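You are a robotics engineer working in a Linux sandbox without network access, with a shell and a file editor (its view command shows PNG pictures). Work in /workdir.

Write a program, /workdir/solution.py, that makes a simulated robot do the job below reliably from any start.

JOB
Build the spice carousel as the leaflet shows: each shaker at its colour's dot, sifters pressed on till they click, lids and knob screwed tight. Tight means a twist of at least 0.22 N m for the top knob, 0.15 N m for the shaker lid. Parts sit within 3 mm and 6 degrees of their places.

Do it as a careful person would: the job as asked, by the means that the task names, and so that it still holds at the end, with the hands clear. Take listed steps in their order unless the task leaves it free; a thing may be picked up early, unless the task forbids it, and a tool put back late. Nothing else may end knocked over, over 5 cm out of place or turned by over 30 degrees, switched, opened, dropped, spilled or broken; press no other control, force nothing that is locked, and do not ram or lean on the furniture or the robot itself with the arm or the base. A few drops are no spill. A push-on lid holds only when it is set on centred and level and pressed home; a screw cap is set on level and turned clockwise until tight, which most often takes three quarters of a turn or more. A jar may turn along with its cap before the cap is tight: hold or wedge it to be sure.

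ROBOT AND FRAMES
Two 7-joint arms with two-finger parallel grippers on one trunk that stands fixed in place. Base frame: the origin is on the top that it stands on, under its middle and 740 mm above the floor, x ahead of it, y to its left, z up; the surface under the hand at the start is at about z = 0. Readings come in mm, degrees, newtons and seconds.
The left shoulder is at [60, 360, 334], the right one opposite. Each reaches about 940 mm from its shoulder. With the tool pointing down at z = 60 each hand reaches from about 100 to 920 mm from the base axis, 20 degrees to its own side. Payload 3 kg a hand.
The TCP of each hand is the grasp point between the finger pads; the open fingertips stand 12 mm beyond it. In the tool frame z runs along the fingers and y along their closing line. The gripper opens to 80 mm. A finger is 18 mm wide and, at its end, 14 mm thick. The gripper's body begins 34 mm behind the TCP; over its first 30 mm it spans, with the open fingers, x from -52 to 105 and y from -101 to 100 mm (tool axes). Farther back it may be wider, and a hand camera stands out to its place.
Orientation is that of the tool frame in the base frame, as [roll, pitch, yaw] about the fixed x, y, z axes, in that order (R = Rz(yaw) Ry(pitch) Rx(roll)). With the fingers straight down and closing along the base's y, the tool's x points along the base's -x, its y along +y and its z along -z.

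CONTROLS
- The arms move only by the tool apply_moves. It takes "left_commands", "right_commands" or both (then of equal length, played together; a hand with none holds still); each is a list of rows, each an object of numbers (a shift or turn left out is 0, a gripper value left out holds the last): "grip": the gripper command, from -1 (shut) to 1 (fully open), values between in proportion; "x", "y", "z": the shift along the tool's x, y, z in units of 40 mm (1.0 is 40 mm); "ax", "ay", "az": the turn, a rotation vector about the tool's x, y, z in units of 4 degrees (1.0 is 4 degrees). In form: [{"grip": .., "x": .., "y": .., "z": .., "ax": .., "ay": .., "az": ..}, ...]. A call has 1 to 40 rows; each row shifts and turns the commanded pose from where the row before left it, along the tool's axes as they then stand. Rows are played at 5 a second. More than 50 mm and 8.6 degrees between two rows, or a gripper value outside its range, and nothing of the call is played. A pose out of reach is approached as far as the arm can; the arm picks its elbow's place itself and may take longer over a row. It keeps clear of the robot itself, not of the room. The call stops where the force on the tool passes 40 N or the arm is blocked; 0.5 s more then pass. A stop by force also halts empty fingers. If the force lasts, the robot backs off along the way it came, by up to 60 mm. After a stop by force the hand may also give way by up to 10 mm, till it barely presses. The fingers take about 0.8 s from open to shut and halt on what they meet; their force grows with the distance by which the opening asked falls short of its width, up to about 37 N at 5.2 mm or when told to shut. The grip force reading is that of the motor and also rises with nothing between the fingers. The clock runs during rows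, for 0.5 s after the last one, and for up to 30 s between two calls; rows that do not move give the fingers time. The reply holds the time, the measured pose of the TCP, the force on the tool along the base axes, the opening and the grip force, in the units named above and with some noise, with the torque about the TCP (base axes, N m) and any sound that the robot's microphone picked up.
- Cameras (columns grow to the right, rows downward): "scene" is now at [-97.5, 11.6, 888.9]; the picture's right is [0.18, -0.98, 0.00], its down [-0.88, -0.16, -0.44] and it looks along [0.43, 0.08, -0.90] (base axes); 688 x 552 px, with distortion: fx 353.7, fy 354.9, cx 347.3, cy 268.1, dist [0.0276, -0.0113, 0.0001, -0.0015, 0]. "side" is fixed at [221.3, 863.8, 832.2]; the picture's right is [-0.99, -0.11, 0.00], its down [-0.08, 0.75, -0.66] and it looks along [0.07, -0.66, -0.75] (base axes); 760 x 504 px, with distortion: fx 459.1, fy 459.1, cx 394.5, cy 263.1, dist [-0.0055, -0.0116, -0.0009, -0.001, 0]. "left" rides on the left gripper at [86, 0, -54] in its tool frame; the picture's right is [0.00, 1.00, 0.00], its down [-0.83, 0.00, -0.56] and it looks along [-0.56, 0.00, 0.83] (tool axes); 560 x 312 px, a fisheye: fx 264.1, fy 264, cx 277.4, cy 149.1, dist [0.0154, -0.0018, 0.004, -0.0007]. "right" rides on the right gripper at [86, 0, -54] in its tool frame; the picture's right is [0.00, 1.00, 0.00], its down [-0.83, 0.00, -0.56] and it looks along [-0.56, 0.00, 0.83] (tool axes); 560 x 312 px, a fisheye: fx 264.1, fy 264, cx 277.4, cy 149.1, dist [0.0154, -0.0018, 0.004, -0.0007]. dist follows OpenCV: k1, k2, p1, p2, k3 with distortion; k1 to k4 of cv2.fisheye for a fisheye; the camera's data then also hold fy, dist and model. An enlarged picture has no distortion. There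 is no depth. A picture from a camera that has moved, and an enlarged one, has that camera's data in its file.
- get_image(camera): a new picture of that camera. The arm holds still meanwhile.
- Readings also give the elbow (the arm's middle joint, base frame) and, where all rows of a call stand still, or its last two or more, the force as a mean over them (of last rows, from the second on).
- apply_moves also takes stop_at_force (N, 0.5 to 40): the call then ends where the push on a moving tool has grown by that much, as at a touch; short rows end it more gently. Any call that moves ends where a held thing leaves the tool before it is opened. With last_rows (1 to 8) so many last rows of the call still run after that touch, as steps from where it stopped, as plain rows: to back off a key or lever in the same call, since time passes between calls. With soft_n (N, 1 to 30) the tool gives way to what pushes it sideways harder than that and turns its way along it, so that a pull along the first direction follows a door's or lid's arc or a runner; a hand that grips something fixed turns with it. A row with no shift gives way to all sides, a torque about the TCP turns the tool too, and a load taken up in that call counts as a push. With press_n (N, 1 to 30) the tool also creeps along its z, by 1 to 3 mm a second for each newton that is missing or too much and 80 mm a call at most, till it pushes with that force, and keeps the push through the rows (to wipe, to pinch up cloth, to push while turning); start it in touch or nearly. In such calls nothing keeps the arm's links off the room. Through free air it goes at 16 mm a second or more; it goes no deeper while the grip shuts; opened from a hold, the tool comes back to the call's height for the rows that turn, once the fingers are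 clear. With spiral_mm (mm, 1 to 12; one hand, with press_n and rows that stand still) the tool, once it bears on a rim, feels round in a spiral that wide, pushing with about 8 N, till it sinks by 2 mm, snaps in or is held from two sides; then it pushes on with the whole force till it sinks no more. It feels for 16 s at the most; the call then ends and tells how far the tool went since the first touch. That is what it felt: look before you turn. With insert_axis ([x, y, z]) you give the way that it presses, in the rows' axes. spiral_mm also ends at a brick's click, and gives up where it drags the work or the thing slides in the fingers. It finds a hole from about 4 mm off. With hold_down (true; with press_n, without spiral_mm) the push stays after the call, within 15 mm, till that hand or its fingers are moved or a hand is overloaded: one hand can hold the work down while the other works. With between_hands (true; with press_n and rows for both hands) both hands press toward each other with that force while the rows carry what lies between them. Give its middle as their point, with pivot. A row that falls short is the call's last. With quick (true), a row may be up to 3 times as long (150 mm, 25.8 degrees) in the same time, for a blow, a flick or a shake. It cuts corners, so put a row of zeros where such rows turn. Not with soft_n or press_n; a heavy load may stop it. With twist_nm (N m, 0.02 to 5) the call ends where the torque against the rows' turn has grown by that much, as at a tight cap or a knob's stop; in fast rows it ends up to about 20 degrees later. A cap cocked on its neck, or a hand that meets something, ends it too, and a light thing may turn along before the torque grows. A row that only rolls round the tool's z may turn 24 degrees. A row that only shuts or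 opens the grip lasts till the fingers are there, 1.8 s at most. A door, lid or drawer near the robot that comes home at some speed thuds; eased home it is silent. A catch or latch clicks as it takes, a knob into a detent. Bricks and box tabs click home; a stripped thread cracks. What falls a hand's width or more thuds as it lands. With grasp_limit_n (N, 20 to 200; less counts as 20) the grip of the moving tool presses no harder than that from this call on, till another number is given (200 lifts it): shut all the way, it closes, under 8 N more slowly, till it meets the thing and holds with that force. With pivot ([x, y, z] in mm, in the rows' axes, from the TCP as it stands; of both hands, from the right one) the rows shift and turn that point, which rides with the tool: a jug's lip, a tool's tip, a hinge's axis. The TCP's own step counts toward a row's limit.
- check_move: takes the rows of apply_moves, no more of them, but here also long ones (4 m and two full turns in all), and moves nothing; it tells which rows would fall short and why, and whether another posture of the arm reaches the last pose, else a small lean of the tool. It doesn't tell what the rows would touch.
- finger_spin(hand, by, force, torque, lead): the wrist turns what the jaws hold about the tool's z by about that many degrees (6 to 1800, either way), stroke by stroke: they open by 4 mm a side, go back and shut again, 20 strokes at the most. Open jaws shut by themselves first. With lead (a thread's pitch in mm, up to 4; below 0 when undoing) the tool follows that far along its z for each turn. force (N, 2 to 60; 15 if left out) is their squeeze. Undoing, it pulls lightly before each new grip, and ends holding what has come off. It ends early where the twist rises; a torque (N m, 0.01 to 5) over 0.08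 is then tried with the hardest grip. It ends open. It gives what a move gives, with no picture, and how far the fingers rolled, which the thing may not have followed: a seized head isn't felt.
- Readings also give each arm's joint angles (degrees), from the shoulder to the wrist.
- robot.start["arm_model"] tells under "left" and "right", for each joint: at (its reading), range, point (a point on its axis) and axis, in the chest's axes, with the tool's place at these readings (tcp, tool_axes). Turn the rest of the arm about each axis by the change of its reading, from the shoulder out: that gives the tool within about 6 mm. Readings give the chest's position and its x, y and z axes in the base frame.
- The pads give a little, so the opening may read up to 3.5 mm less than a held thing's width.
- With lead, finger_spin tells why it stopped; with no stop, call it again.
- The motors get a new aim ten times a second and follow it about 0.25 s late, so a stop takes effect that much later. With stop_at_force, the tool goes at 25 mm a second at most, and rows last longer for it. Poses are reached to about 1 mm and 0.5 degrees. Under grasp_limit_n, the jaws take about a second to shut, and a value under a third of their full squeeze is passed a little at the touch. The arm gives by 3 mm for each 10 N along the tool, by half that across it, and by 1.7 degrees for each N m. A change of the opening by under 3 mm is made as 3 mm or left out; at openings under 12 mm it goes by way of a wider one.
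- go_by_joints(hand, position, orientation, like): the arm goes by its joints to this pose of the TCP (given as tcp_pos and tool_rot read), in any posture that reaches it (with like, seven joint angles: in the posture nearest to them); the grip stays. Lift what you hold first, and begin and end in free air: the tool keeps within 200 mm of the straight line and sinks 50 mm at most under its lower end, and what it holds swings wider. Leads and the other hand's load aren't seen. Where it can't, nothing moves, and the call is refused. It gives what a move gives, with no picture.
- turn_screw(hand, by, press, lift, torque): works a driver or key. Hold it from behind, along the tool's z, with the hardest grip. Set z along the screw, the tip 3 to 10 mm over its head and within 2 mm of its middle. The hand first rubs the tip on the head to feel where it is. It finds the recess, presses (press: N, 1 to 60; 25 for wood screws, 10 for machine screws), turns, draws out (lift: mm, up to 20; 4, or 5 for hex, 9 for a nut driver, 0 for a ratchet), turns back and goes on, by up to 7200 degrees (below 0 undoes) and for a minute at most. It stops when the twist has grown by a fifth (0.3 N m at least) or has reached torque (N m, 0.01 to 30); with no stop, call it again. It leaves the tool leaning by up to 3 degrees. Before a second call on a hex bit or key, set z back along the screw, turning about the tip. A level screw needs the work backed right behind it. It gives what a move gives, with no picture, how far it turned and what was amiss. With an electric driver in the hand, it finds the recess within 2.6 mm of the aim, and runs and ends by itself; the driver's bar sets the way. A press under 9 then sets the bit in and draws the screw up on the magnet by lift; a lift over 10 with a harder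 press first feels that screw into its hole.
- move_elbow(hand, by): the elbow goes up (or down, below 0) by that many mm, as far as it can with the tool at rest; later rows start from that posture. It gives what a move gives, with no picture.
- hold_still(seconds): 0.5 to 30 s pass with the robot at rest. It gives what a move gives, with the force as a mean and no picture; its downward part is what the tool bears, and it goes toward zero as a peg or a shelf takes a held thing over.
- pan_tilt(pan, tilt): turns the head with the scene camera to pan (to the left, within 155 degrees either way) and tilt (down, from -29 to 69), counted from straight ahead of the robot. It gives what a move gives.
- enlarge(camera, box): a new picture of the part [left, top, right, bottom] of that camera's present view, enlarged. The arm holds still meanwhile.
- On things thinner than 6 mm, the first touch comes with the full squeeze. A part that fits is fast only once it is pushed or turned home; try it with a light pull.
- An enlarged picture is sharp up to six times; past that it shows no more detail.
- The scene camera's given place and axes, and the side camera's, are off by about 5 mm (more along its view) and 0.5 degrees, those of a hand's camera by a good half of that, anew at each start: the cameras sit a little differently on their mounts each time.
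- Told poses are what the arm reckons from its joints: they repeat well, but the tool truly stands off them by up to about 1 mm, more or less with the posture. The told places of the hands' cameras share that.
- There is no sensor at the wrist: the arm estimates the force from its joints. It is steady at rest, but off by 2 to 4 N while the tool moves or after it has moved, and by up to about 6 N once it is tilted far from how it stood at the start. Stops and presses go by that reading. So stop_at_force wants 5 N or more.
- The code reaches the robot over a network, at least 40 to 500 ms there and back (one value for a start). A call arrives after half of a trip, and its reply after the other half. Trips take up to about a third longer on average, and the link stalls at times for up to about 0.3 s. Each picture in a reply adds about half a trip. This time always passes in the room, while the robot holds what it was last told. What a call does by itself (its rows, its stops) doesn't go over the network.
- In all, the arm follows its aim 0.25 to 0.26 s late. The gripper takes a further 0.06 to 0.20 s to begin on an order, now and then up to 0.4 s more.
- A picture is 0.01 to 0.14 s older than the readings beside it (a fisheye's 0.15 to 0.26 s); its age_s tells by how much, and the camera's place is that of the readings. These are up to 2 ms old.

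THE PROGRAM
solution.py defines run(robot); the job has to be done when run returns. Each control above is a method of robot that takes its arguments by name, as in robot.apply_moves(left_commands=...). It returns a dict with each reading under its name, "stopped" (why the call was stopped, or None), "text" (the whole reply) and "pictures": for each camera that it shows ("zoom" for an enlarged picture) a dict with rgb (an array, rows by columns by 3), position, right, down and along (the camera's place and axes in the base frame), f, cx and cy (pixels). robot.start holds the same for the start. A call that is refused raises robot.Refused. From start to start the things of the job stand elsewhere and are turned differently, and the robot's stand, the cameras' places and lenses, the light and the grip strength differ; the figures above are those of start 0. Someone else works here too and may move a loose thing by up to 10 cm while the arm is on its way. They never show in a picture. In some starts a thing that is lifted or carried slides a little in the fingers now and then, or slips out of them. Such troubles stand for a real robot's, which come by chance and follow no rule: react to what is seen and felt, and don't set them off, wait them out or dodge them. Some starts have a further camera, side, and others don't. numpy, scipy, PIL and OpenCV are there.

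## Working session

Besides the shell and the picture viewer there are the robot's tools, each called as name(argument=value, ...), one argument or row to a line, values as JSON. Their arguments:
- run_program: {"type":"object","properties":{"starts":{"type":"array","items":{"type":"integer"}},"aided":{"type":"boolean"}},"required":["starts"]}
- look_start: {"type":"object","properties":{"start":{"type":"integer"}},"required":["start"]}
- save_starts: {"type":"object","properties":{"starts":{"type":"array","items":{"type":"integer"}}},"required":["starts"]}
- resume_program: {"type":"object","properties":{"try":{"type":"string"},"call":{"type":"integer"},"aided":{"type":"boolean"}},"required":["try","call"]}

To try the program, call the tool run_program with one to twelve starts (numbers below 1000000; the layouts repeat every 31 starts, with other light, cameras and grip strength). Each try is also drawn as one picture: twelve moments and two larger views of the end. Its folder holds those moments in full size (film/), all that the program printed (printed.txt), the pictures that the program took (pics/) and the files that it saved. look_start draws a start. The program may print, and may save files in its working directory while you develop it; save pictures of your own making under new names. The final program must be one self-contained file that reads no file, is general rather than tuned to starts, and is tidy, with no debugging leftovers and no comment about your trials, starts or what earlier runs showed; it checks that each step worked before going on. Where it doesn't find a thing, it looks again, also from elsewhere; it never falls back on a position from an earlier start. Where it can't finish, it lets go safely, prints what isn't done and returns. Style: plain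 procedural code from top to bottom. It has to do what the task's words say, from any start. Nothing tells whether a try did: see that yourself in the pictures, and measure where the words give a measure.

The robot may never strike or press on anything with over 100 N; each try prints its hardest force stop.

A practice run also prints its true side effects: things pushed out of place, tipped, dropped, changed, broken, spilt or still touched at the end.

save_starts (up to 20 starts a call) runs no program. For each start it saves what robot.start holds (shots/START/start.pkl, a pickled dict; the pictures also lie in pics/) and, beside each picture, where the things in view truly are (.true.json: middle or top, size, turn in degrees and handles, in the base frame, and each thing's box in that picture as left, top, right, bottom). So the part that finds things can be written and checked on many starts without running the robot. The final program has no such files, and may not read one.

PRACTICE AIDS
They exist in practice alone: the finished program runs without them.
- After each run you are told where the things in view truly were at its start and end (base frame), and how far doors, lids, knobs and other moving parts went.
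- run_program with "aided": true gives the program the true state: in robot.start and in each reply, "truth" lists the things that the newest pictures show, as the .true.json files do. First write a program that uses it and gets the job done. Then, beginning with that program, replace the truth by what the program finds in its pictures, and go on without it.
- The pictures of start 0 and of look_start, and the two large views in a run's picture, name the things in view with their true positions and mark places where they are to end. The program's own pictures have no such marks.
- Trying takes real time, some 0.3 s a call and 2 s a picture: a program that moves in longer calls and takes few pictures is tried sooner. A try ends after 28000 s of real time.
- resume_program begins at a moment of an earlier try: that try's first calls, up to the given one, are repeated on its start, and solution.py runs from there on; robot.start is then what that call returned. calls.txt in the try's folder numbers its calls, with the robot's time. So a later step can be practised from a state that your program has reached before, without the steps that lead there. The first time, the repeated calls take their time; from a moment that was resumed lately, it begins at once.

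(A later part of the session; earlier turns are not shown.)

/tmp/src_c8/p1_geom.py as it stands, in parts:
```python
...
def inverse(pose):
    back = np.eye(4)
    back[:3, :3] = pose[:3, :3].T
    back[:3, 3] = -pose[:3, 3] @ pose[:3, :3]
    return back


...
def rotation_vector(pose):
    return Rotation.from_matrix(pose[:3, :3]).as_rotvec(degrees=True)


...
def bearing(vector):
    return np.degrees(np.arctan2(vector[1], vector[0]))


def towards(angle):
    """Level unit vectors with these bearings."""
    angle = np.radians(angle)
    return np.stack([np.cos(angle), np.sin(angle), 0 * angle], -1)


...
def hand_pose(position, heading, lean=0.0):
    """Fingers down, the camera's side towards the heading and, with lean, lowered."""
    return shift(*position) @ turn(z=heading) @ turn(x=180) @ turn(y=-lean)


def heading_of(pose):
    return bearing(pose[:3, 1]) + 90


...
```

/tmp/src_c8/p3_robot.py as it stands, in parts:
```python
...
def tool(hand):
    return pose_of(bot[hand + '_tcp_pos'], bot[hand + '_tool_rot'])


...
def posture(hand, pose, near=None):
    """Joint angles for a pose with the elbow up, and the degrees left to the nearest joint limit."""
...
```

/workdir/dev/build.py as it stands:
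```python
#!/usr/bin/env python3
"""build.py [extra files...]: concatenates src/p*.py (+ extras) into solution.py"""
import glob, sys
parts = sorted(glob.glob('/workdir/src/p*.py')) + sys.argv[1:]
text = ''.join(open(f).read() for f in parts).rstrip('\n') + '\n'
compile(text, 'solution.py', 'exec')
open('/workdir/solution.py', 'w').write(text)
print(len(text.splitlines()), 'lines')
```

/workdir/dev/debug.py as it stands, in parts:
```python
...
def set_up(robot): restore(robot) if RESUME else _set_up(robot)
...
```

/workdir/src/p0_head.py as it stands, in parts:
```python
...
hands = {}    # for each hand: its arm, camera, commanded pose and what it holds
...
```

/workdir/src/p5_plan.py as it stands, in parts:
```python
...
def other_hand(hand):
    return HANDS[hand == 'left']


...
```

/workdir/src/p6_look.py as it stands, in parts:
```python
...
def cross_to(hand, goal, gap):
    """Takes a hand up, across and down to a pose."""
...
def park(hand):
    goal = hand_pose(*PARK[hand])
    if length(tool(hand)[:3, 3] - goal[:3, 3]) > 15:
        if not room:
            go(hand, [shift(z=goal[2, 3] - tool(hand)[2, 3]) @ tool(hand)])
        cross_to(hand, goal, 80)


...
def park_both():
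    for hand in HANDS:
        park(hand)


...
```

```bash
cd /workdir && for r in 028_start9 031_start9 031_start11 031_start12 031_start0 031_start3 031_start7; do echo "== $r"; grep "calibrate ->" runs/$r/log.txt | cut -c1-120; grep "locate -> e... rack" runs/$r/log.txt | awk '{printf "%s ", $9}' | cut -c1-200; echo; done; echo; grep -c "swing_to odd" runs/02[68]*/log.txt runs/031*/log.txt | tr '\n' ' '; grep -h "out of reach\|blocked" runs/02[68]*/log.txt runs/031_start{0,3,9,11,12}/log.txt | cut -c1-250
```

```text
== 028_start9
  81.5 c49  calibrate -> [-1.15 -0.97  3.75  0.2   0.13 -0.44]
 139.7 c84  calibrate -> [ 4.3   0.9  -2.85  0.14  0.01 -0.08]
-1.3 22.3 23.1 22.2 22.6 23.6 22.7 22.9 23.1 23.1 22.7 23.0 22.8 22.8 22.7 22.9 22.8 23.0 22.6 22.9 22.7 

== 031_start9
 100.6 c52  calibrate -> [-1.3  -1.35  2.7   0.08  0.26 -0.46]
 177.2 c90  calibrate -> [ 4.45  1.52  1.03  0.51 -0.32 -0.22]
-0.3 23.1 19.7 19.8 23.0 19.5 19.7 19.7 19.7 22.8 20.4 20.5 20.0 20.2 20.5 21.9 20.9 20.7 24.1 20.6 23.7 

== 031_start11
 146.4 c83  calibrate -> [-0.15  2.18 -3.6   0.05  0.11 -0.18]
 210.3 c121  calibrate -> [-3.3   0.13 -0.8   0.04 -0.22  0.31]
-1.0 22.0 21.6 22.0 21.6 22.4 22.1 22.7 22.4 22.8 23.2 23.5 23.7 23.5 22.3 

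== 031_start12
 144.7 c83  calibrate -> [-1.28  3.26 -5.05  0.25  0.24  0.31]
 210.6 c121  calibrate -> [-0.33  0.81 -1.48  0.04  0.28 -0.1 ]
-1.7 21.5 21.3 21.8 21.4 21.5 21.7 22.4 22.7 22.7 22.6 22.7 23.0 22.9 23.5 22.0 22.8 22.9 22.8 22.7 22.9 23.4 

== 031_start0
  82.5 c51  calibrate -> [-1.88 -0.74  2.6  -0.17  0.08 -0.14]
 152.6 c89  calibrate -> [ 0.    0.69 -0.91  0.12  0.27  0.26]
-2.0 21.6 21.3 21.4 21.6 22.1 22.4 22.4 23.2 22.5 22.7 22.9 23.4 22.3 23.2 

== 031_start3
  83.8 c51  calibrate -> [-0.95  1.67  2.76  0.21  0.05  0.15]
 143.7 c89  calibrate -> [-1.61  1.17  0.57  0.13  0.38 -0.09]
-0.9 22.1 22.1 22.2 22.4 23.1 22.6 23.7 23.2 23.2 23.3 23.1 23.3 24.5 24.5 23.5 23.4 24.5 24.4 24.6 

== 031_start7
  92.8 c51  calibrate -> [ 0.02 -1.21 -1.04 -0.16  0.1   0.27]
 165.5 c90  calibrate -> [-3.29 -1.98  0.66  0.33  0.22  0.08]


runs/026_start0/log.txt:2 runs/026_start13/log.txt:0 runs/026_start2/log.txt:4 runs/026_start3/log.txt:3 runs/028_start1/log.txt:4 runs/028_start10/log.txt:0 runs/028_start13/log.txt:2 runs/028_start2/log.txt:4 runs/028_start4/log.txt:4 runs/028_start5/log.txt:4 runs/028_start7/log.txt:4 runs/028_start9/log.txt:13 runs/031_start0/log.txt:1 runs/031_start11/log.txt:5 runs/031_start12/log.txt:10 runs/031_start3/log.txt:6 runs/031_start7/log.txt:3 runs/031_start9/log.txt:1 2172.2 c1184    .  ["right hand out of reach, approached as far as the arm can: row 7 (row 7: the arm would meet the robot's body; short by 0.0 mm and 4.0 degrees)"] (207.5 40.8 119.4 h215.1 l20.5) F [2.0, 0.5, 4.4] M [0.32, -0.08, 0.39] gap 42.5
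2181.6 c1189    .  ["right hand out of reach, approached as far as the arm can: row 8 (row 8: the arm would meet the robot's body; short by 0.0 mm and 8.0 degrees)"] (208.3 41.8 118.7 h212.6 l20.7) F [1.8, -1.9, 6.7] M [-0.05, 0.19, 0.17] gap 42.7
2192.3 c1195    .  ["right hand out of reach, approached as far as the arm can: row 7 (row 7: the arm would meet the robot's body; short by 0.0 mm and 4.0 degrees)"] (208.2 41.5 118.4 h214.7 l20.6) F [3.0, -1.4, 7.0] M [0.13, -0.08, 0.33] gap 43.0
2203.1 c1201    .  ["right hand out of reach, approached as far as the arm can: row 8 (row 8: the arm would meet the robot's body; short by 0.0 mm and 8.0 degrees)"] (207.9 41.6 117.9 h213.6 l20.6) F [2.3, 0.8, 4.5] M [0.09, 0.22, 0.35] gap 42.5
2214.0 c1207    .  ["right hand out of reach, approached as far as the arm can: row 8 (row 8: the arm would meet the robot's body; short by 0.0 mm and 8.0 degrees)"] (208.3 42.0 117.6 h212.9 l20.8) F [1.5, -1.9, 10.1] M [-0.21, 0.15, 0.18] gap 42.2
2225.1 c1213    .  ["right hand out of reach, approached as far as the arm can: row 8 (row 8: the arm would meet the robot's body; short by 0.0 mm and 8.0 degrees)"] (208.5 41.5 117.0 h210.9 l20.1) F [0.0, -1.4, 5.7] M [-0.01, 0.12, 0.17] gap 42.7
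2240.6 c1224    .  ["right hand out of reach, approached as far as the arm can: row 1 (row 1: the arm would meet the robot's body; short by 0.0 mm and 3.0 degrees)"] (208.1 41.4 116.7 h212.7 l20.7) F [4.4, -2.6, 16.5] M [0.11, 0.28, 0.3] gap 42.7
2241.6 c1225    .  ["right hand out of reach, approached as far as the arm can: row 1 (row 1: the arm would meet the robot's body; short by 0.0 mm and 3.0 degrees)"] (208.0 41.4 116.7 h212.7 l20.7) F [4.1, -2.7, 16.7] M [0.1, 0.28, 0.3] gap 42.7
2242.6 c1226    .  ["right hand out of reach, approached as far as the arm can: row 1 (row 1: the arm would meet the robot's body; short by 0.0 mm and 3.0 degrees)"] (208.0 41.4 116.7 h212.7 l20.7) F [4.0, -2.6, 16.3] M [0.13, 0.26, 0.29] gap 42.7
2243.6 c1227    .  ["right hand out of reach, approached as far as the arm can: row 1 (row 1: the arm would meet the robot's body; short by 0.0 mm and 3.0 degrees)"] (208.0 41.4 116.7 h212.7 l20.7) F [4.0, -2.6, 16.3] M [0.14, 0.25, 0.29] gap 42.7
2244.6 c1228    .  ["right hand out of reach, approached as far as the arm can: row 1 (row 1: the arm would meet the robot's body; short by 0.0 mm and 3.0 degrees)"] (208.0 41.4 116.7 h212.7 l20.7) F [4.1, -2.4, 16.1] M [0.12, 0.24, 0.29] gap 42.7
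2245.6 c1229    .  ["right hand out of reach, approached as far as the arm can: row 1 (row 1: the arm would meet the robot's body; short by 1.0 mm and 3.0 degrees)"] (208.0 41.5 116.7 h212.7 l20.8) F [3.6, -2.7, 16.1] M [0.12, 0.22, 0.29] gap 42.7
2246.6 c1230    .  ["right hand out of reach, approached as far as the arm can: row 1 (row 1: the arm would meet the robot's body; short by 1.0 mm and 3.0 degrees)"] (207.9 41.5 116.7 h212.7 l20.8) F [3.7, -2.4, 16.1] M [0.12, 0.22, 0.28] gap 42.7
2273.9 c1254    .  ["right hand out of reach, approached as far as the arm can: row 1 (row 1: the arm would meet the robot's body; short by 0.0 mm and 3.0 degrees)"] (208.0 41.6 115.5 h213.4 l20.8) F [-1.5, -2.4, 19.7] M [0.15, 0.02, 0.31] gap 43.0
2274.9 c1255    .  ["right hand out of reach, approached as far as the arm can: row 1 (row 1: the arm would meet the robot's body; short by 0.0 mm and 3.0 degrees)"] (208.0 41.7 115.5 h213.4 l20.8) F [-1.4, -2.4, 19.6] M [0.14, 0.02, 0.32] gap 43.0
2275.9 c1256    .  ["right hand out of reach, approached as far as the arm can: row 1 (row 1: the arm would meet the robot's body; short by 0.0 mm and 3.0 degrees)"] (208.0 41.7 115.5 h213.4 l20.8) F [-1.4, -2.4, 19.7] M [0.15, 0.01, 0.31] gap 43.0
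2276.9 c1257    .  ["right hand out of reach, approached as far as the arm can: row 1 (row 1: the arm would meet the robot's body; short by 0.0 mm and 3.0 degrees)"] (208.0 41.7 115.5 h213.4 l20.8) F [-1.4, -2.1, 19.5] M [0.14, 0.0, 0.3] gap 43.0
2277.9 c1258    .  ["right hand out of reach, approached as far as the arm can: row 1 (row 1: the arm would meet the robot's body; short by 0.0 mm and 3.0 degrees)"] (208.0 41.7 115.5 h213.4 l20.8) F [-1.4, -2.2, 19.4] M [0.15, 0.01, 0.3] gap 43.0
2278.9 c1259    .  ["right hand out of reach, approached as far as the arm can: row 1 (row 1: the arm would meet the robot's body; short by 0.0 mm and 3.0 degrees)"] (208.0 41.7 115.5 h213.4 l20.8) F [-1.5, -2.1, 19.7] M [0.15, 0.01, 0.3] gap 43.0
2279.9 c1260    .  ["right hand out of reach, approached as far as the arm can: row 1 (row 1: the arm would meet the robot's body; short by 0.0 mm and 3.0 degrees)"] (208.0 41.7 115.5 h213.4 l20.8) F [-1.5, -2.1, 19.5] M [0.14, 0.0, 0.31] gap 43.0
2280.9 c1261    .  ["right hand out of reach, approached as far as the arm can: row 1 (row 1: the arm would meet the robot's body; short by 0.0 mm and 3.0 degrees)"] (208.0 41.7 115.5 h213.4 l20.8) F [-1.4, -2.1, 19.5] M [0.17, -0.01, 0.3] gap 43.0
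2310.2 c1286    .  ["right hand out of reach, approached as far as the arm can: row 1 (row 1: the arm would meet the robot's body; short by 0.0 mm and 3.0 degrees)"] (208.1 41.7 114.5 h214.2 l20.9) F [-0.1, -0.8, 17.8] M [0.11, 0.15, 0.32] gap 42.5
2311.2 c1287    .  ["right hand out of reach, approached as far as the arm can: row 1 (row 1: the arm would meet the robot's body; short by 0.0 mm and 3.0 degrees)"] (208.1 41.7 114.5 h214.2 l20.9) F [-0.1, -0.8, 17.8] M [0.13, 0.16, 0.32] gap 42.5
2312.2 c1288    .  ["right hand out of reach, approached as far as the arm can: row 1 (row 1: the arm would meet the robot's body; short by 0.0 mm and 3.0 degrees)"] (208.1 41.7 114.5 h214.2 l20.9) F [0.0, -0.8, 17.8] M [0.11, 0.14, 0.31] gap 42.5
2313.2 c1289    .  ["right hand out of reach, approached as far as the arm can: row 1 (row 1: the arm would meet the robot's body; short by 0.0 mm and 3.0 degrees)"] (208.1 41.7 114.5 h214.2 l20.9) F [0.0, -0.8, 17.6] M [0.11, 0.14, 0.31] gap 42.5
2314.2 c1290    .  ["right hand out of reach, approached as far as the arm can: row 1 (row 1: the arm would meet the robot's body; short by 0.0 mm and 3.0 degrees)"] (208.1 41.7 114.5 h214.2 l20.9) F [0.0, -0.8, 17.6] M [0.13, 0.15, 0.31] gap 42.5
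2315.2 c1291    .  ["right hand out of reach, approached as far as the arm can: row 1 (row 1: the arm would meet the robot's body; short by 0.0 mm and 3.0 degrees)"] (208.1 41.7 114.5 h214.2 l20.9) F [0.1, -0.8, 17.7] M [0.13, 0.15, 0.31] gap 42.5
2316.2 c1292    .  ["right hand out of reach, approached as far as the arm can: row 1 (row 1: the arm would meet the robot's body; short by 0.0 mm and 3.0 degrees)"] (208.1 41.7 114.5 h214.2 l20.9) F [0.0, -0.7, 17.6] M [0.13, 0.12, 0.31] gap 42.5
2317.2 c1293    .  ["right hand out of reach, approached as far as the arm can: row 1 (row 1: the arm would meet the robot's body; short by 0.0 mm and 3.0 degrees)"] (208.1 41.7 114.5 h214.2 l20.9) F [-0.1, -0.8, 17.7] M [0.13, 0.13, 0.32] gap 42.5
2346.3 c1318    .  ["right hand out of reach, approached as far as the arm can: row 1 (row 1: the arm would meet the robot's body; short by 0.0 mm and 3.0 degrees)"] (207.9 41.5 114.1 h213.5 l20.6) F [-2.1, -1.8, 14.4] M [0.07, -0.08, 0.45] gap 42.2
2347.3 c1319    .  ["right hand out of reach, approached as far as the arm can: row 1 (row 1: the arm would meet the robot's body; short by 0.0 mm and 3.0 degrees)"] (207.9 41.5 114.1 h213.5 l20.6) F [-1.7, -1.7, 13.3] M [0.08, -0.1, 0.48] gap 42.2
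2348.3 c1320    .  ["right hand out of reach, approached as far as the arm can: row 1 (row 1: the arm would meet the robot's body; short by 0.0 mm and 3.0 degrees)"] (207.9 41.5 114.1 h213.5 l20.6) F [-1.6, -1.8, 12.8] M [0.06, -0.08, 0.39] gap 42.2
2349.3 c1321    .  ["right hand out of reach, approached as far as the arm can: row 1 (row 1: the arm would meet the robot's body; short by 0.0 mm and 3.0 degrees)"] (207.9 41.6 114.1 h213.5 l20.6) F [-2.1, -1.8, 14.3] M [0.04, -0.08, 0.43] gap 42.2
2350.3 c1322    .  ["right hand out of reach, approached as far as the arm can: row 1 (row 1: the arm would meet the robot's body; short by 0.0 mm and 3.0 degrees)"] (207.9 41.6 114.1 h213.5 l20.6) F [-1.8, -1.4, 13.3] M [0.08, -0.09, 0.44] gap 42.2
2351.3 c1323    .  ["right hand out of reach, approached as far as the arm can: row 1 (row 1: the arm would meet the robot's body; short by 0.0 mm and 3.0 degrees)"] (207.9 41.6 114.1 h213.5 l20.6) F [-1.9, -1.4, 13.3] M [0.1, -0.11, 0.43] gap 42.2
2352.3 c1324    .  ["right hand out of reach, approached as far as the arm can: row 1 (row 1: the arm would meet the robot's body; short by 0.0 mm and 3.0 degrees)"] (207.9 41.6 114.1 h213.5 l20.6) F [-2.2, -1.7, 14.2] M [0.06, -0.1, 0.42] gap 42.2
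2383.0 c1350    .  ["right hand out of reach, approached as far as the arm can: row 1 (row 1: the arm would meet the robot's body; short by 0.0 mm and 3.0 degrees)"] (207.2 42.3 110.8 h214.2 l20.3) F [0.5, 0.7, 10.1] M [-0.17, 0.12, 1.08] gap 43.4
2384.0 c1351    .  ["right hand out of reach, approached as far as the arm can: row 1 (row 1: the arm would meet the robot's body; short by 0.0 mm and 3.0 degrees)"] (207.1 42.3 110.8 h214.1 l20.3) F [0.7, 1.0, 9.6] M [-0.16, 0.06, 1.03] gap 43.4
2385.0 c1352    .  ["right hand out of reach, approached as far as the arm can: row 1 (row 1: the arm would meet the robot's body; short by 1.0 mm and 3.0 degrees)"] (207.1 42.1 110.9 h214.1 l20.4) F [0.8, 1.1, 9.5] M [-0.16, 0.05, 1.02] gap 43.4
2386.0 c1353    .  ["right hand out of reach, approached as far as the arm can: row 1 (row 1: the arm would meet the robot's body; short by 1.0 mm and 3.0 degrees)"] (207.1 42.1 110.9 h214.0 l20.4) F [0.7, 1.1, 9.4] M [-0.14, 0.05, 0.98] gap 43.4
2387.0 c1354    .  ["right hand out of reach, approached as far as the arm can: row 1 (row 1: the arm would meet the robot's body; short by 1.0 mm and 3.0 degrees)"] (207.1 42.1 110.9 h214.0 l20.4) F [0.7, 1.3, 9.4] M [-0.15, 0.03, 0.97] gap 43.4
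2387.9 c1355    .  ["right hand out of reach, approached as far as the arm can: row 1 (row 1: the arm would meet the robot's body; short by 1.0 mm and 3.0 degrees)"] (207.1 42.1 110.9 h213.9 l20.4) F [0.4, 1.2, 9.7] M [-0.13, 0.05, 0.95] gap 43.4
2388.9 c1356    .  ["right hand out of reach, approached as far as the arm can: row 1 (row 1: the arm would meet the robot's body; short by 1.0 mm and 3.0 degrees)"] (207.1 42.2 110.9 h213.9 l20.4) F [0.3, 1.5, 9.5] M [-0.14, 0.02, 0.91] gap 43.4
2391.6 c1358    .  ["right hand out of reach, approached as far as the arm can: row 1 (row 1: the arm would meet the robot's body; short by 18.0 mm and 1.0 degrees)"] (207.0 42.2 110.9 h213.9 l20.4) F [0.1, -0.1, -0.5] M [-0.06, -0.02, 0.25] gap 55.4
2393.8 c1360     .  ["right hand out of reach, approached as far as the arm can: row 1 (row 1: the arm would meet the robot's body; short by 13.0 mm and 0.0 degrees)"] (205.7 41.8 114.4 h213.9 l20.4) F [-0.4, -0.2, 0.5] M [0.07, -0.02, 0.28] gap 68.4
2395.2 c1361     .  ["right hand out of reach, approached as far as the arm can: row 1 (row 1: the arm would meet the robot's body; short by 3.0 mm and 0.0 degrees)"] (205.8 42.0 116.3 h213.9 l20.4) F [0.4, -0.4, 0.0] M [0.06, 0.2, 0.21] gap 68.4
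1438.5 c711     . row 2 (left hand): the arm was blocked (arm near the robot's body)  (132.4 -122.6 41.9 h99.8 l11.9) F [-1.1, -0.1, -1.3] M [0.14, -0.14, -0.12] gap 48.7
```

```bash
cd /workdir && sed -n 1,42p runs/031_start9/log.txt | cut -c1-200; echo; sed -n 8,24p runs/031_start11/log.txt | cut -c1-200; echo;  sed -n 8,24p runs/031_start12/log.txt | cut -c1-200
```

```text
  13.6 c9  take_in -> e001  | 6 loose
  13.6 c10  take_in -> e002  | 13 loose
  13.6 c11  take_in -> e003  | 14 loose
  13.6 c12  take_in -> e004  | 15 loose
  13.6 c13  take_in -> e005  | 17 loose
  13.6 c14  take_in -> e006  | 20 loose
  13.6 c15  take_in -> e007  | 20 loose
  13.6 c16  take_in -> e008  | 20 loose
  13.6 c16  calibrate left
  37.7 c21   take_in -> e009 shaker(384,-226) lid(364,-51) lid(332,-124) lid(338,29) lid(310,-206) sifter(260,-41) sifter(220,-108) sifter(133,-129) sifter(164,63) | 20 loose
  44.7 c24   locate -> e010 sifter (259.6 -39.6 2.9 y0.0 t0.0) was (260.3 -41.1 0.7 y0.0 t0.0) w 0.81
  53.5 c28   locate -> e011 sifter (259.6 -39.8 3.0 y0.0 t0.0) was (260.3 -41.1 0.7 y0.0 t0.0) w 0.80
  60.0 c32   locate -> e012 sifter (260.1 -40.9 3.3 y0.0 t0.0) was (260.3 -41.1 0.7 y0.0 t0.0) w 0.81
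  69.0 c36   locate -> e013 sifter (260.2 -40.0 3.2 y0.0 t0.0) was (260.3 -41.1 0.7 y0.0 t0.0) w 0.79
  77.5 c40   locate -> e014 sifter (259.6 -40.8 3.5 y0.0 t0.0) was (260.3 -41.1 0.7 y0.0 t0.0) w 0.79
  87.8 c44   locate -> e015 sifter (260.0 -41.3 3.3 y0.0 t0.0) was (260.3 -41.1 0.7 y0.0 t0.0) w 0.81
  94.1 c48   locate -> e016 sifter (259.2 -41.1 3.9 y0.0 t0.0) was (260.3 -41.1 0.7 y0.0 t0.0) w 0.81
 100.6 c52   take_in -> e017 shaker(383,-223) lid(331,-121) lid(362,-49) lid(336,30) lid(310,-202) sifter(220,-106) sifter(259,-40) sifter(134,-128) sifter(163,63) | 20 loose
 100.6 c52  calibrate -> [-1.3  -1.35  2.7   0.08  0.26 -0.46]
 100.6 c52  calibrate right
 116.8 c59   take_in -> e018 foot(320,189) ring(181,145) lid(336,31) sifter(259,-38) sifter(220,-104) sifter(135,-125) sifter(165,63) | 20 loose
 125.6 c62   locate -> e019 sifter (159.9 62.8 -1.9 y0.0 t0.0) was (164.5 63.1 0.1 y0.0 t0.0) w 0.84
 133.1 c66   locate -> e020 sifter (159.8 63.7 -2.8 y0.0 t0.0) was (164.5 63.1 0.1 y0.0 t0.0) w 0.82
 139.5 c70   locate -> e021 sifter (162.2 65.0 -2.0 y0.0 t0.0) was (164.5 63.1 0.1 y0.0 t0.0) w 0.78
 146.8 c74   locate -> e022 sifter (162.7 66.3 -2.1 y0.0 t0.0) was (164.5 63.1 0.1 y0.0 t0.0) w 0.81
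 155.5 c78   locate -> e023 sifter (165.5 64.1 -3.5 y0.0 t0.0) was (164.5 63.1 0.1 y0.0 t0.0) w 0.78
 165.5 c82   locate -> e024 sifter (167.3 61.0 -2.7 y0.0 t0.0) was (164.5 63.1 0.1 y0.0 t0.0) w 0.77
 171.8 c86   locate -> e025 sifter (166.1 61.4 -3.1 y0.0 t0.0) was (164.5 63.1 0.1 y0.0 t0.0) w 0.79
 177.2 c90   take_in -> e026 foot(318,189) ring(179,144) lid(336,30) sifter(259,-40) sifter(220,-106) sifter(135,-127) sifter(163,61) | 20 loose
 177.2 c90  calibrate -> [ 4.45  1.52  1.03  0.51 -0.32 -0.22]
 177.2 c90  correct_head -> e027 (9.1 8.2 -15.0 y0.8 t0.2) leaflet (625.7 174.1 130.5 y4.0 t61.0) table [775.0, -480.0, 795.0]
 183.6 c93  take_in -> e028 rack(342,450) foot(321,189) ring(181,144) lid(338,31) knob(473,213) | 20 loose
 183.6 c93  choose_site -> [340. 200.   0.] foot [321.2 189.5   0.2]
 188.6 c96  take_in -> e029 rack(343,451) foot(322,190) shaker(457,75) ring(182,144) sifter(168,63) knob(474,214) | 20 loose
 197.8 c99  take_in -> e030 foot(319,191) ring(179,144) sifter(164,63) | 20 loose
 206.3 c104  take_in -> e031 foot(319,192) ring(178,146) sleeve(186,266) sifter(163,64) | 20 loose
 206.3 c104  set_aside sleeve (185.7 266.0 -0.4 y0.0 t0.0)
 206.3 c104   plan_carry -> sleeve [185.7 266.   -0.4] ('right', '(185.7 266.0 54.0 h-60.0 l25.0)', '(160.0 -40.0 0.0 y0.0 t0.0)')
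 206.3 c104   take right sleeve
 220.9 c109    locate -> e032 sleeve (186.0 267.0 -2.3 y0.0 t0.0) was (185.7 266.0 -0.4 y0.0 t0.0) w 0.81
 227.1 c112    fit_in_hand -> e033 sleeve reach 3 shift [1.5 0.3 2.5] turn [-0.   4.9  0. ] w 0.74
 227.1 c112   take -> (185.6 267.0 54.0 h-60.0 l24.8) F[-1.8, -0.4, 3.1] M[0.0, -0.24, -0.09] gap 24.9

  12.4 c16  take_in -> e008  | 19 loose
  12.4 c16  calibrate left
  32.8 c20   lose_sight_of sleeve [323.3 137.    0.1]
  32.8 c20   take_in -> e009 shaker(411,-60) ring(412,40) lid(313,-39) lid(359,-143) knob(430,175) | 18 loose
  39.6 c23   locate -> e010 ring (415.2 39.1 -2.8 y0.0 t0.0) was (411.9 40.1 -0.1 y0.0 t0.0) w 0.80
  47.6 c27   locate -> e011 ring (405.0 40.7 -0.2 y0.0 t0.0) was (411.9 40.1 -0.1 y0.0 t0.0) w 0.01
  53.3 c31   locate -> e012 ring (409.2 40.6 -0.1 y0.0 t0.0) was (411.9 40.1 -0.1 y0.0 t0.0) w 0.01
  61.7 c35   locate -> e013 ring (417.9 42.1 0.1 y0.0 t0.0) was (411.9 40.1 -0.1 y0.0 t0.0) w 0.02
  69.5 c39   locate -> e014 ring (409.5 47.5 -0.2 y0.0 t0.0) was (411.9 40.1 -0.1 y0.0 t0.0) w 0.01
  78.9 c43   locate -> e015 ring (417.0 45.5 -0.3 y0.0 t0.0) was (411.9 40.1 -0.1 y0.0 t0.0) w 0.01
  84.3 c47   locate -> e016 ring (413.7 33.1 -0.0 y0.0 t0.0) was (411.9 40.1 -0.1 y0.0 t0.0) w 0.00
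  84.3 c47   !! calibrate Setback('the views of the ring do not agree')
  84.3 c47  recover 
  86.7 c49  calibrate left
  91.2 c50   swing_to odd (222.7 -72.1 268.8 h138.2 l-25.0) [ 50.   3.  15. 122.  10.  78.  20.]
  92.4 c52   lose_sight_of ring [411.9  40.1  -0.1]
  92.4 c52   take_in -> e017 foot(195,75) lid(312,-41) lid(357,-145) lid(342,-264) sifter(201,-206) sifter(194,-127) sifter(188,-59) | 17 loose

   9.4 c15  take_in -> e008  | 19 loose
   9.4 c15  calibrate left
  32.3 c20   take_in -> e009 shaker(381,36) lid(328,-60) lid(426,-56) lid(281,33) lid(240,-268) sifter(122,-112) sifter(262,-68) sifter(198,-35) sifter(114,29) | 19 loose
  38.6 c23   locate -> e010 sifter (262.1 -71.7 -5.2 y0.0 t0.0) was (261.9 -67.6 -0.1 y0.0 t0.0) w 0.80
  46.7 c27   locate -> e011 sifter (257.8 -68.7 1.0 y0.0 t0.0) was (261.9 -67.6 -0.1 y0.0 t0.0) w 0.51
  52.4 c31   locate -> e012 sifter (261.2 -69.0 -4.1 y0.0 t0.0) was (261.9 -67.6 -0.1 y0.0 t0.0) w 0.79
  60.5 c35   locate -> e013 sifter (259.5 -64.8 1.0 y0.0 t0.0) was (261.9 -67.6 -0.1 y0.0 t0.0) w 0.49
  68.2 c39   locate -> e014 sifter (263.2 -67.5 -4.5 y0.0 t0.0) was (261.9 -67.6 -0.1 y0.0 t0.0) w 0.76
  77.7 c43   locate -> e015 sifter (269.3 -69.1 1.3 y0.0 t0.0) was (261.9 -67.6 -0.1 y0.0 t0.0) w 0.51
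  83.1 c47   locate -> e016 sifter (265.3 -69.0 -3.5 y0.0 t0.0) was (261.9 -67.6 -0.1 y0.0 t0.0) w 0.78
  83.1 c47   !! calibrate Setback('the views of the sifter do not agree')
  83.1 c47  recover 
  85.6 c49  calibrate left
  91.7 c52   take_in -> e017 shaker(381,31) shaker(393,-184) shaker(494,-16) shaker(389,110) lid(328,-64) lid(425,-60) lid(280,29) lid(265,111) sifter(182,114) sifter(197,-39) sifter(261,-72) | 19 loo
  97.0 c55   locate -> e018 lid (328.9 -64.1 -3.8 y0.0 t0.0) was (328.0 -64.1 0.9 y0.0 t0.0) w 0.68
 104.4 c59   locate -> e019 lid (328.1 -64.0 -5.1 y0.0 t0.0) was (328.0 -64.1 0.9 y0.0 t0.0) w 0.72
 109.7 c63   locate -> e020 lid (328.2 -61.3 -2.9 y0.0 t0.0) was (328.0 -64.1 0.9 y0.0 t0.0) w 0.71
```

```bash
cd /workdir && grep -n "c12[12][0-9] \|c123[0-2] \|c134[5-9] \|c135[0-9] \|c136[0-9] " runs/028_start2/log.txt | sed 's/right hand out of reach, approached as far as the arm can//' | cut -c1-210 | head -70
```

```text
597:2221.6 c1211  grip_anew -> (208.0 41.3 117.2 h267.1 l20.2) F[-0.8, -1.7, -0.1] M[0.34, -0.1, 0.26] gap 42.7
598:2225.1 c1213    .  [": row 8 (row 8: the arm would meet the robot's body; short by 0.0 mm and 8.0 degrees)"] (208.5 41.5 117.0 h210.9 l20.1) F [0.0, -1.4, 5.7] M [-0.01, 0.12, 0.17] gap 42.7
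599:2225.1 c1213  twist -> 7.09 lag 23.9 Fz 5.7 (208.5 41.5 117.0 h210.9 l20.1)
600:2225.1 c1213  tighten -> False angle 0 limit 7.95 (208.5 41.5 117.0 h210.9 l20.1) F[0.0, -1.4, 5.7] M[-0.01, 0.12, 0.17] gap 42.7
601:2232.4 c1217  grip_anew -> (207.9 41.2 116.9 h267.3 l20.1) F[0.2, -1.0, 0.8] M[0.04, -0.02, 0.29] gap 42.7
602:2235.6 c1219  twist -> 0.12 lag 0.1 Fz 9.8 (208.3 41.4 116.7 h222.4 l20.3)
603:2236.6 c1220  twist -> 0.10 lag 0.0 Fz 16.4 (208.3 41.4 116.7 h219.3 l20.6)
604:2237.6 c1221  twist -> 0.07 lag -0.3 Fz 11.4 (208.0 41.4 116.8 h216.0 l20.6)
605:2238.6 c1222  twist -> 0.05 lag 0.0 Fz 16.3 (208.2 41.4 116.7 h213.3 l20.5)
606:2239.6 c1223  twist -> 0.80 lag 2.4 Fz 16.9 (208.1 41.4 116.7 h212.7 l20.7)
607:2240.6 c1224    .  [": row 1 (row 1: the arm would meet the robot's body; short by 0.0 mm and 3.0 degrees)"] (208.1 41.4 116.7 h212.7 l20.7) F [4.4, -2.6, 16.5] M [0.11, 0.28, 0.3] gap 42.7
608:2240.6 c1224  twist -> 1.68 lag 5.4 Fz 16.5 (208.1 41.4 116.7 h212.7 l20.7)
609:2241.6 c1225    .  [": row 1 (row 1: the arm would meet the robot's body; short by 0.0 mm and 3.0 degrees)"] (208.0 41.4 116.7 h212.7 l20.7) F [4.1, -2.7, 16.7] M [0.1, 0.28, 0.3] gap 42.7
610:2241.6 c1225  twist -> 2.56 lag 8.4 Fz 16.7 (208.0 41.4 116.7 h212.7 l20.7)
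611:2242.6 c1226    .  [": row 1 (row 1: the arm would meet the robot's body; short by 0.0 mm and 3.0 degrees)"] (208.0 41.4 116.7 h212.7 l20.7) F [4.0, -2.6, 16.3] M [0.13, 0.26, 0.29] gap 42.7
612:2242.6 c1226  twist -> 3.45 lag 11.4 Fz 16.3 (208.0 41.4 116.7 h212.7 l20.7)
613:2243.6 c1227    .  [": row 1 (row 1: the arm would meet the robot's body; short by 0.0 mm and 3.0 degrees)"] (208.0 41.4 116.7 h212.7 l20.7) F [4.0, -2.6, 16.3] M [0.14, 0.25, 0.29] gap 42.7
614:2243.6 c1227  twist -> 4.33 lag 14.4 Fz 16.3 (208.0 41.4 116.7 h212.7 l20.7)
615:2244.6 c1228    .  [": row 1 (row 1: the arm would meet the robot's body; short by 0.0 mm and 3.0 degrees)"] (208.0 41.4 116.7 h212.7 l20.7) F [4.1, -2.4, 16.1] M [0.12, 0.24, 0.29] gap 42.7
616:2244.6 c1228  twist -> 5.21 lag 17.4 Fz 16.1 (208.0 41.4 116.7 h212.7 l20.7)
617:2245.6 c1229    .  [": row 1 (row 1: the arm would meet the robot's body; short by 1.0 mm and 3.0 degrees)"] (208.0 41.5 116.7 h212.7 l20.8) F [3.6, -2.7, 16.1] M [0.12, 0.22, 0.29] gap 42.7
618:2245.6 c1229  twist -> 6.10 lag 20.4 Fz 16.1 (208.0 41.5 116.7 h212.7 l20.8)
619:2246.6 c1230    .  [": row 1 (row 1: the arm would meet the robot's body; short by 1.0 mm and 3.0 degrees)"] (207.9 41.5 116.7 h212.7 l20.8) F [3.7, -2.4, 16.1] M [0.12, 0.22, 0.28] gap 42.7
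620:2246.6 c1230  twist -> 6.98 lag 23.4 Fz 16.1 (207.9 41.5 116.7 h212.7 l20.8)
621:2246.6 c1230  tighten -> False angle 35 limit 7.90 (207.9 41.5 116.7 h212.7 l20.8) F[3.7, -2.4, 16.1] M[0.12, 0.22, 0.28] gap 42.7
744:2378.0 c1345  twist -> 0.86 lag 1.5 Fz 16.2 (206.6 41.3 112.5 h224.0 l20.6)
745:2379.0 c1346  twist -> 0.52 lag 0.7 Fz 18.7 (207.1 41.8 111.2 h220.2 l20.3)
746:2380.0 c1347  twist -> 0.76 lag 1.3 Fz 11.2 (206.6 41.5 111.0 h217.8 l20.6)
747:2381.0 c1348  twist -> 0.80 lag 1.2 Fz 11.2 (207.2 42.2 110.8 h214.7 l20.2)
748:2382.0 c1349  twist -> 1.69 lag 3.9 Fz 10.4 (207.2 42.2 110.8 h214.4 l20.3)
749:2383.0 c1350    .  [": row 1 (row 1: the arm would meet the robot's body; short by 0.0 mm and 3.0 degrees)"] (207.2 42.3 110.8 h214.2 l20.3) F [0.5, 0.7, 10.1] M [-0.17, 0.12, 1.08] gap 43.4
750:2383.0 c1350  twist -> 2.48 lag 6.7 Fz 10.1 (207.2 42.3 110.8 h214.2 l20.3)
751:2384.0 c1351    .  [": row 1 (row 1: the arm would meet the robot's body; short by 0.0 mm and 3.0 degrees)"] (207.1 42.3 110.8 h214.1 l20.3) F [0.7, 1.0, 9.6] M [-0.16, 0.06, 1.03] gap 43.4
752:2384.0 c1351  twist -> 3.31 lag 9.6 Fz 9.6 (207.1 42.3 110.8 h214.1 l20.3)
753:2385.0 c1352    .  [": row 1 (row 1: the arm would meet the robot's body; short by 1.0 mm and 3.0 degrees)"] (207.1 42.1 110.9 h214.1 l20.4) F [0.8, 1.1, 9.5] M [-0.16, 0.05, 1.02] gap 43.4
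754:2385.0 c1352  twist -> 4.19 lag 12.6 Fz 9.5 (207.1 42.1 110.9 h214.1 l20.4)
755:2386.0 c1353    .  [": row 1 (row 1: the arm would meet the robot's body; short by 1.0 mm and 3.0 degrees)"] (207.1 42.1 110.9 h214.0 l20.4) F [0.7, 1.1, 9.4] M [-0.14, 0.05, 0.98] gap 43.4
756:2386.0 c1353  twist -> 5.02 lag 15.5 Fz 9.4 (207.1 42.1 110.9 h214.0 l20.4)
757:2387.0 c1354    .  [": row 1 (row 1: the arm would meet the robot's body; short by 1.0 mm and 3.0 degrees)"] (207.1 42.1 110.9 h214.0 l20.4) F [0.7, 1.3, 9.4] M [-0.15, 0.03, 0.97] gap 43.4
758:2387.0 c1354  twist -> 5.90 lag 18.5 Fz 9.4 (207.1 42.1 110.9 h214.0 l20.4)
759:2387.9 c1355    .  [": row 1 (row 1: the arm would meet the robot's body; short by 1.0 mm and 3.0 degrees)"] (207.1 42.1 110.9 h213.9 l20.4) F [0.4, 1.2, 9.7] M [-0.13, 0.05, 0.95] gap 43.4
760:2387.9 c1355  twist -> 6.74 lag 21.4 Fz 9.7 (207.1 42.1 110.9 h213.9 l20.4)
761:2388.9 c1356    .  [": row 1 (row 1: the arm would meet the robot's body; short by 1.0 mm and 3.0 degrees)"] (207.1 42.2 110.9 h213.9 l20.4) F [0.3, 1.5, 9.5] M [-0.14, 0.02, 0.91] gap 43.4
762:2388.9 c1356  twist -> 7.61 lag 24.4 Fz 9.5 (207.1 42.2 110.9 h213.9 l20.4)
763:2388.9 c1356  tighten -> False angle 80 limit 7.90 (207.1 42.2 110.9 h213.9 l20.4) F[0.3, 1.5, 9.5] M[-0.14, 0.02, 0.91] gap 43.4
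764:2388.9 c1356  screw_down -> None (207.1 42.2 110.9 h213.9 l20.4) F[0.3, 1.5, 9.5] M[-0.14, 0.02, 0.91] gap 43.4
765:2391.6 c1358    .  [": row 1 (row 1: the arm would meet the robot's body; short by 18.0 mm and 1.0 degrees)"] (207.0 42.2 110.9 h213.9 l20.4) F [0.1, -0.1, -0.5] M [-0.06, -0.02, 0.25] gap 55.4
766:2391.6 c1358  !! fit_screwed Setback('the right hand has not got where it should')
767:2391.6 c1358  recover 
768:2393.8 c1360     .  [": row 1 (row 1: the arm would meet the robot's body; short by 13.0 mm and 0.0 degrees)"] (205.7 41.8 114.4 h213.9 l20.4) F [-0.4, -0.2, 0.5] M [0.07, -0.02, 0.28] gap 68.4
769:2393.8 c1360  find_carousel 
770:2395.2 c1361     .  [": row 1 (row 1: the arm would meet the robot's body; short by 3.0 mm and 0.0 degrees)"] (205.8 42.0 116.3 h213.9 l20.4) F [0.4, -0.4, 0.0] M [0.06, 0.2, 0.21] gap 68.4
771:2403.9 c1366   locate -> e249 rack (261.0 81.9 23.0 y-0.4 t0.0) was (260.6 80.4 23.3 y1.0 t0.0) w 0.75
772:2403.9 c1366  next_part =========== lid
773:2403.9 c1366   plan_carry -> lid [207.4  44.3  97.8] ('left', '(207.4 44.3 119.8 h176.1 l12.0)', '(207.4 44.3 93.4 y-143.9 t0.0)')
774:2403.9 c1366  take left lid
```

```bash
cd /workdir && cat > dev/probe_self.py <<'E'


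import pickle
def long_row(a, b):
    step = inverse(a) @ b
    return dict(zip(('x', 'y', 'z', 'ax', 'ay', 'az'), np.r_[step[:3, 3] / 40, rotation_vector(step) / 4].tolist()))
def run(robot):
    set_up(robot); park_both(); out = []
    rng = np.random.default_rng(0)
    for hand in ('right', 'left'):
        park(other_hand(hand))
        sign = 1 if hand == 'right' else -1
        for home in ((340, 0), (340, 250 * sign), (400, -300 * sign)):
            for heading0 in (180, 90, 270, 0):
                H = hand_pose([*home, 260], heading0 + (bearing(np.array(home) - hands[hand]['shoulder'][:2])))
                if posture(hand, H)[1] < 3: continue
                try: cross_to(hand, H, 50)
                except Exception as e: print(hand, home, heading0, e); continue
                for k in range(22):
                    heading = heading_of(H) + rng.uniform(-45, 45); lean = rng.choice([0, 0, 12, 25, -12, -25]); z = rng.choice([15, 15, 60, 110, 180, 260])
                    if home[1] == 0: target = np.array([0, 0, z]); ang = rng.uniform(-70, 70)
                    elif home[0] == 340: target = np.array([55, 360 * sign, z]); ang = -sign * rng.uniform(0, 80)
                    else: target = np.array([55, -360 * sign, z]); ang = sign * rng.uniform(-10, 70)
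                    far = 280 if home[1] == 0 else 350
                    poses = [hand_pose(target + d * towards(ang), heading, lean) for d in np.arange(far, far - 240, -7)]
                    rows = [long_row(a, b) for a, b in zip([tool(hand)] + poses, poses)]
                    try: text = robot.check_move(**{hand + '_commands': rows})['text']
                    except robot.Refused as e: text = 'REFUSED ' + str(e)
                    out.append((hand, poses, text))
        park(hand)
    pickle.dump((out, hands), open('probe.pkl', 'wb'))
    for o in out[:4]: print(o[2][:900])
E
python3 dev/build.py dev/probe_self.py
```

```text
2123 lines
```

run_program(
  starts=[7],
)

```text
start 7: the program ran to its end; ended at 296 s after 594 calls; force stops 0; side effects: none; picture: runs/032_start7/film.png
truly, at the start (base frame, mm): carousel foot middle [384.0, 213.0, 79.0], turned -13.0 degrees; glide ring middle [252.0, 328.0, 5.0], turned 173.0 degrees; jar rack middle [374.0, 570.0, 31.0], turned 100.0 degrees; handle sleeve middle [505.0, 255.0, 30.0], turned -64.0 degrees; cumin shaker middle [437.0, -153.0, 42.0], turned -93.0 degrees; chilli shaker middle [496.0, 96.0, 42.0], turned -90.0 degrees; garlic shaker middle [351.0, -270.0, 42.0], turned 69.0 degrees; oregano shaker middle [407.0, 77.0, 42.0], turned -104.0 degrees; paprika shaker middle [463.0, -61.0, 42.0], turned -73.0 degrees; top knob middle [460.0, 347.0, 12.0], turned -46.0 degrees; sifter middle [145.0, 142.0, 5.0], turned 148.0 degrees; shaker lid middle [246.0, 177.0, 12.0], turned -105.0 degrees; sifter middle [109.0, 66.0, 5.0], turned 9.0 degrees; shaker lid middle [224.0, 95.0, 12.0], turned -150.0 degrees; sifter middle [232.0, 13.0, 5.0], turned 76.0 degrees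; shaker lid middle [354.0, 2.0, 12.0], turned -134.0 degrees
truly, at the end (base frame, mm): carousel foot middle [384.0, 213.0, 79.0], turned -13.0 degrees; glide ring middle [252.0, 328.0, 5.0], turned 173.0 degrees; jar rack middle [374.0, 570.0, 31.0], turned 100.0 degrees; handle sleeve middle [505.0, 255.0, 30.0], turned -64.0 degrees; cumin shaker middle [437.0, -153.0, 42.0], turned -93.0 degrees; chilli shaker middle [496.0, 96.0, 42.0], turned -90.0 degrees; garlic shaker middle [351.0, -270.0, 42.0], turned 69.0 degrees; oregano shaker middle [407.0, 77.0, 42.0], turned -104.0 degrees; paprika shaker middle [463.0, -61.0, 42.0], turned -73.0 degrees; top knob middle [460.0, 347.0, 12.0], turned -46.0 degrees; sifter middle [145.0, 142.0, 5.0], turned 148.0 degrees; shaker lid middle [246.0, 177.0, 12.0], turned -105.0 degrees; sifter middle [109.0, 66.0, 5.0], turned 9.0 degrees; shaker lid middle [224.0, 95.0, 12.0], turned -150.0 degrees; sifter middle [232.0, 13.0, 5.0], turned 76.0 degrees; shaker lid middle [354.0, 2.0, 12.0], turned -134.0 degrees
right hand would fall short: row 1, 2, 3, 4, 5, 6, 7, 8, 9, 10, 11, 12, 13, 14, 15, 16, 17, 18, 19, 20, 21, 22, 23, 24, 25, 26, 27, 28, 29, 30, 31, 32, 33, 34, 35 (row 1: joint 4 at its end (1 is at the shoulder); short by 217.0 mm and 14.0 degrees; no clear posture reaches the last pose from here)
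right hand would fall short: row 1, 2, 3, 4, 5, 6, 7, 8, 9, 10, 11, 12, 13, 14, 15, 16, 17, 18, 19, 20, 21, 22, 23, 24, 25, 26, 27, 28, 29, 30, 31, 32 (row 1: the arm would meet the other arm; short by 91.0 mm and 12.0 degrees; another posture of the arm reaches the last pose)
every row is in reach
right hand would fall short: row 1, 2, 3, 4, 5, 6, 7, 8, 9, 10, 11, 12, 13, 14, 15, 16, 17, 18, 19, 20, 21, 22, 23, 24, 25, 33 (row 1: joint 2, 4 at its end (1 is at the shoulder); short by 145.0 mm and 16.0 degrees; another posture of the arm reaches the last pose)
```

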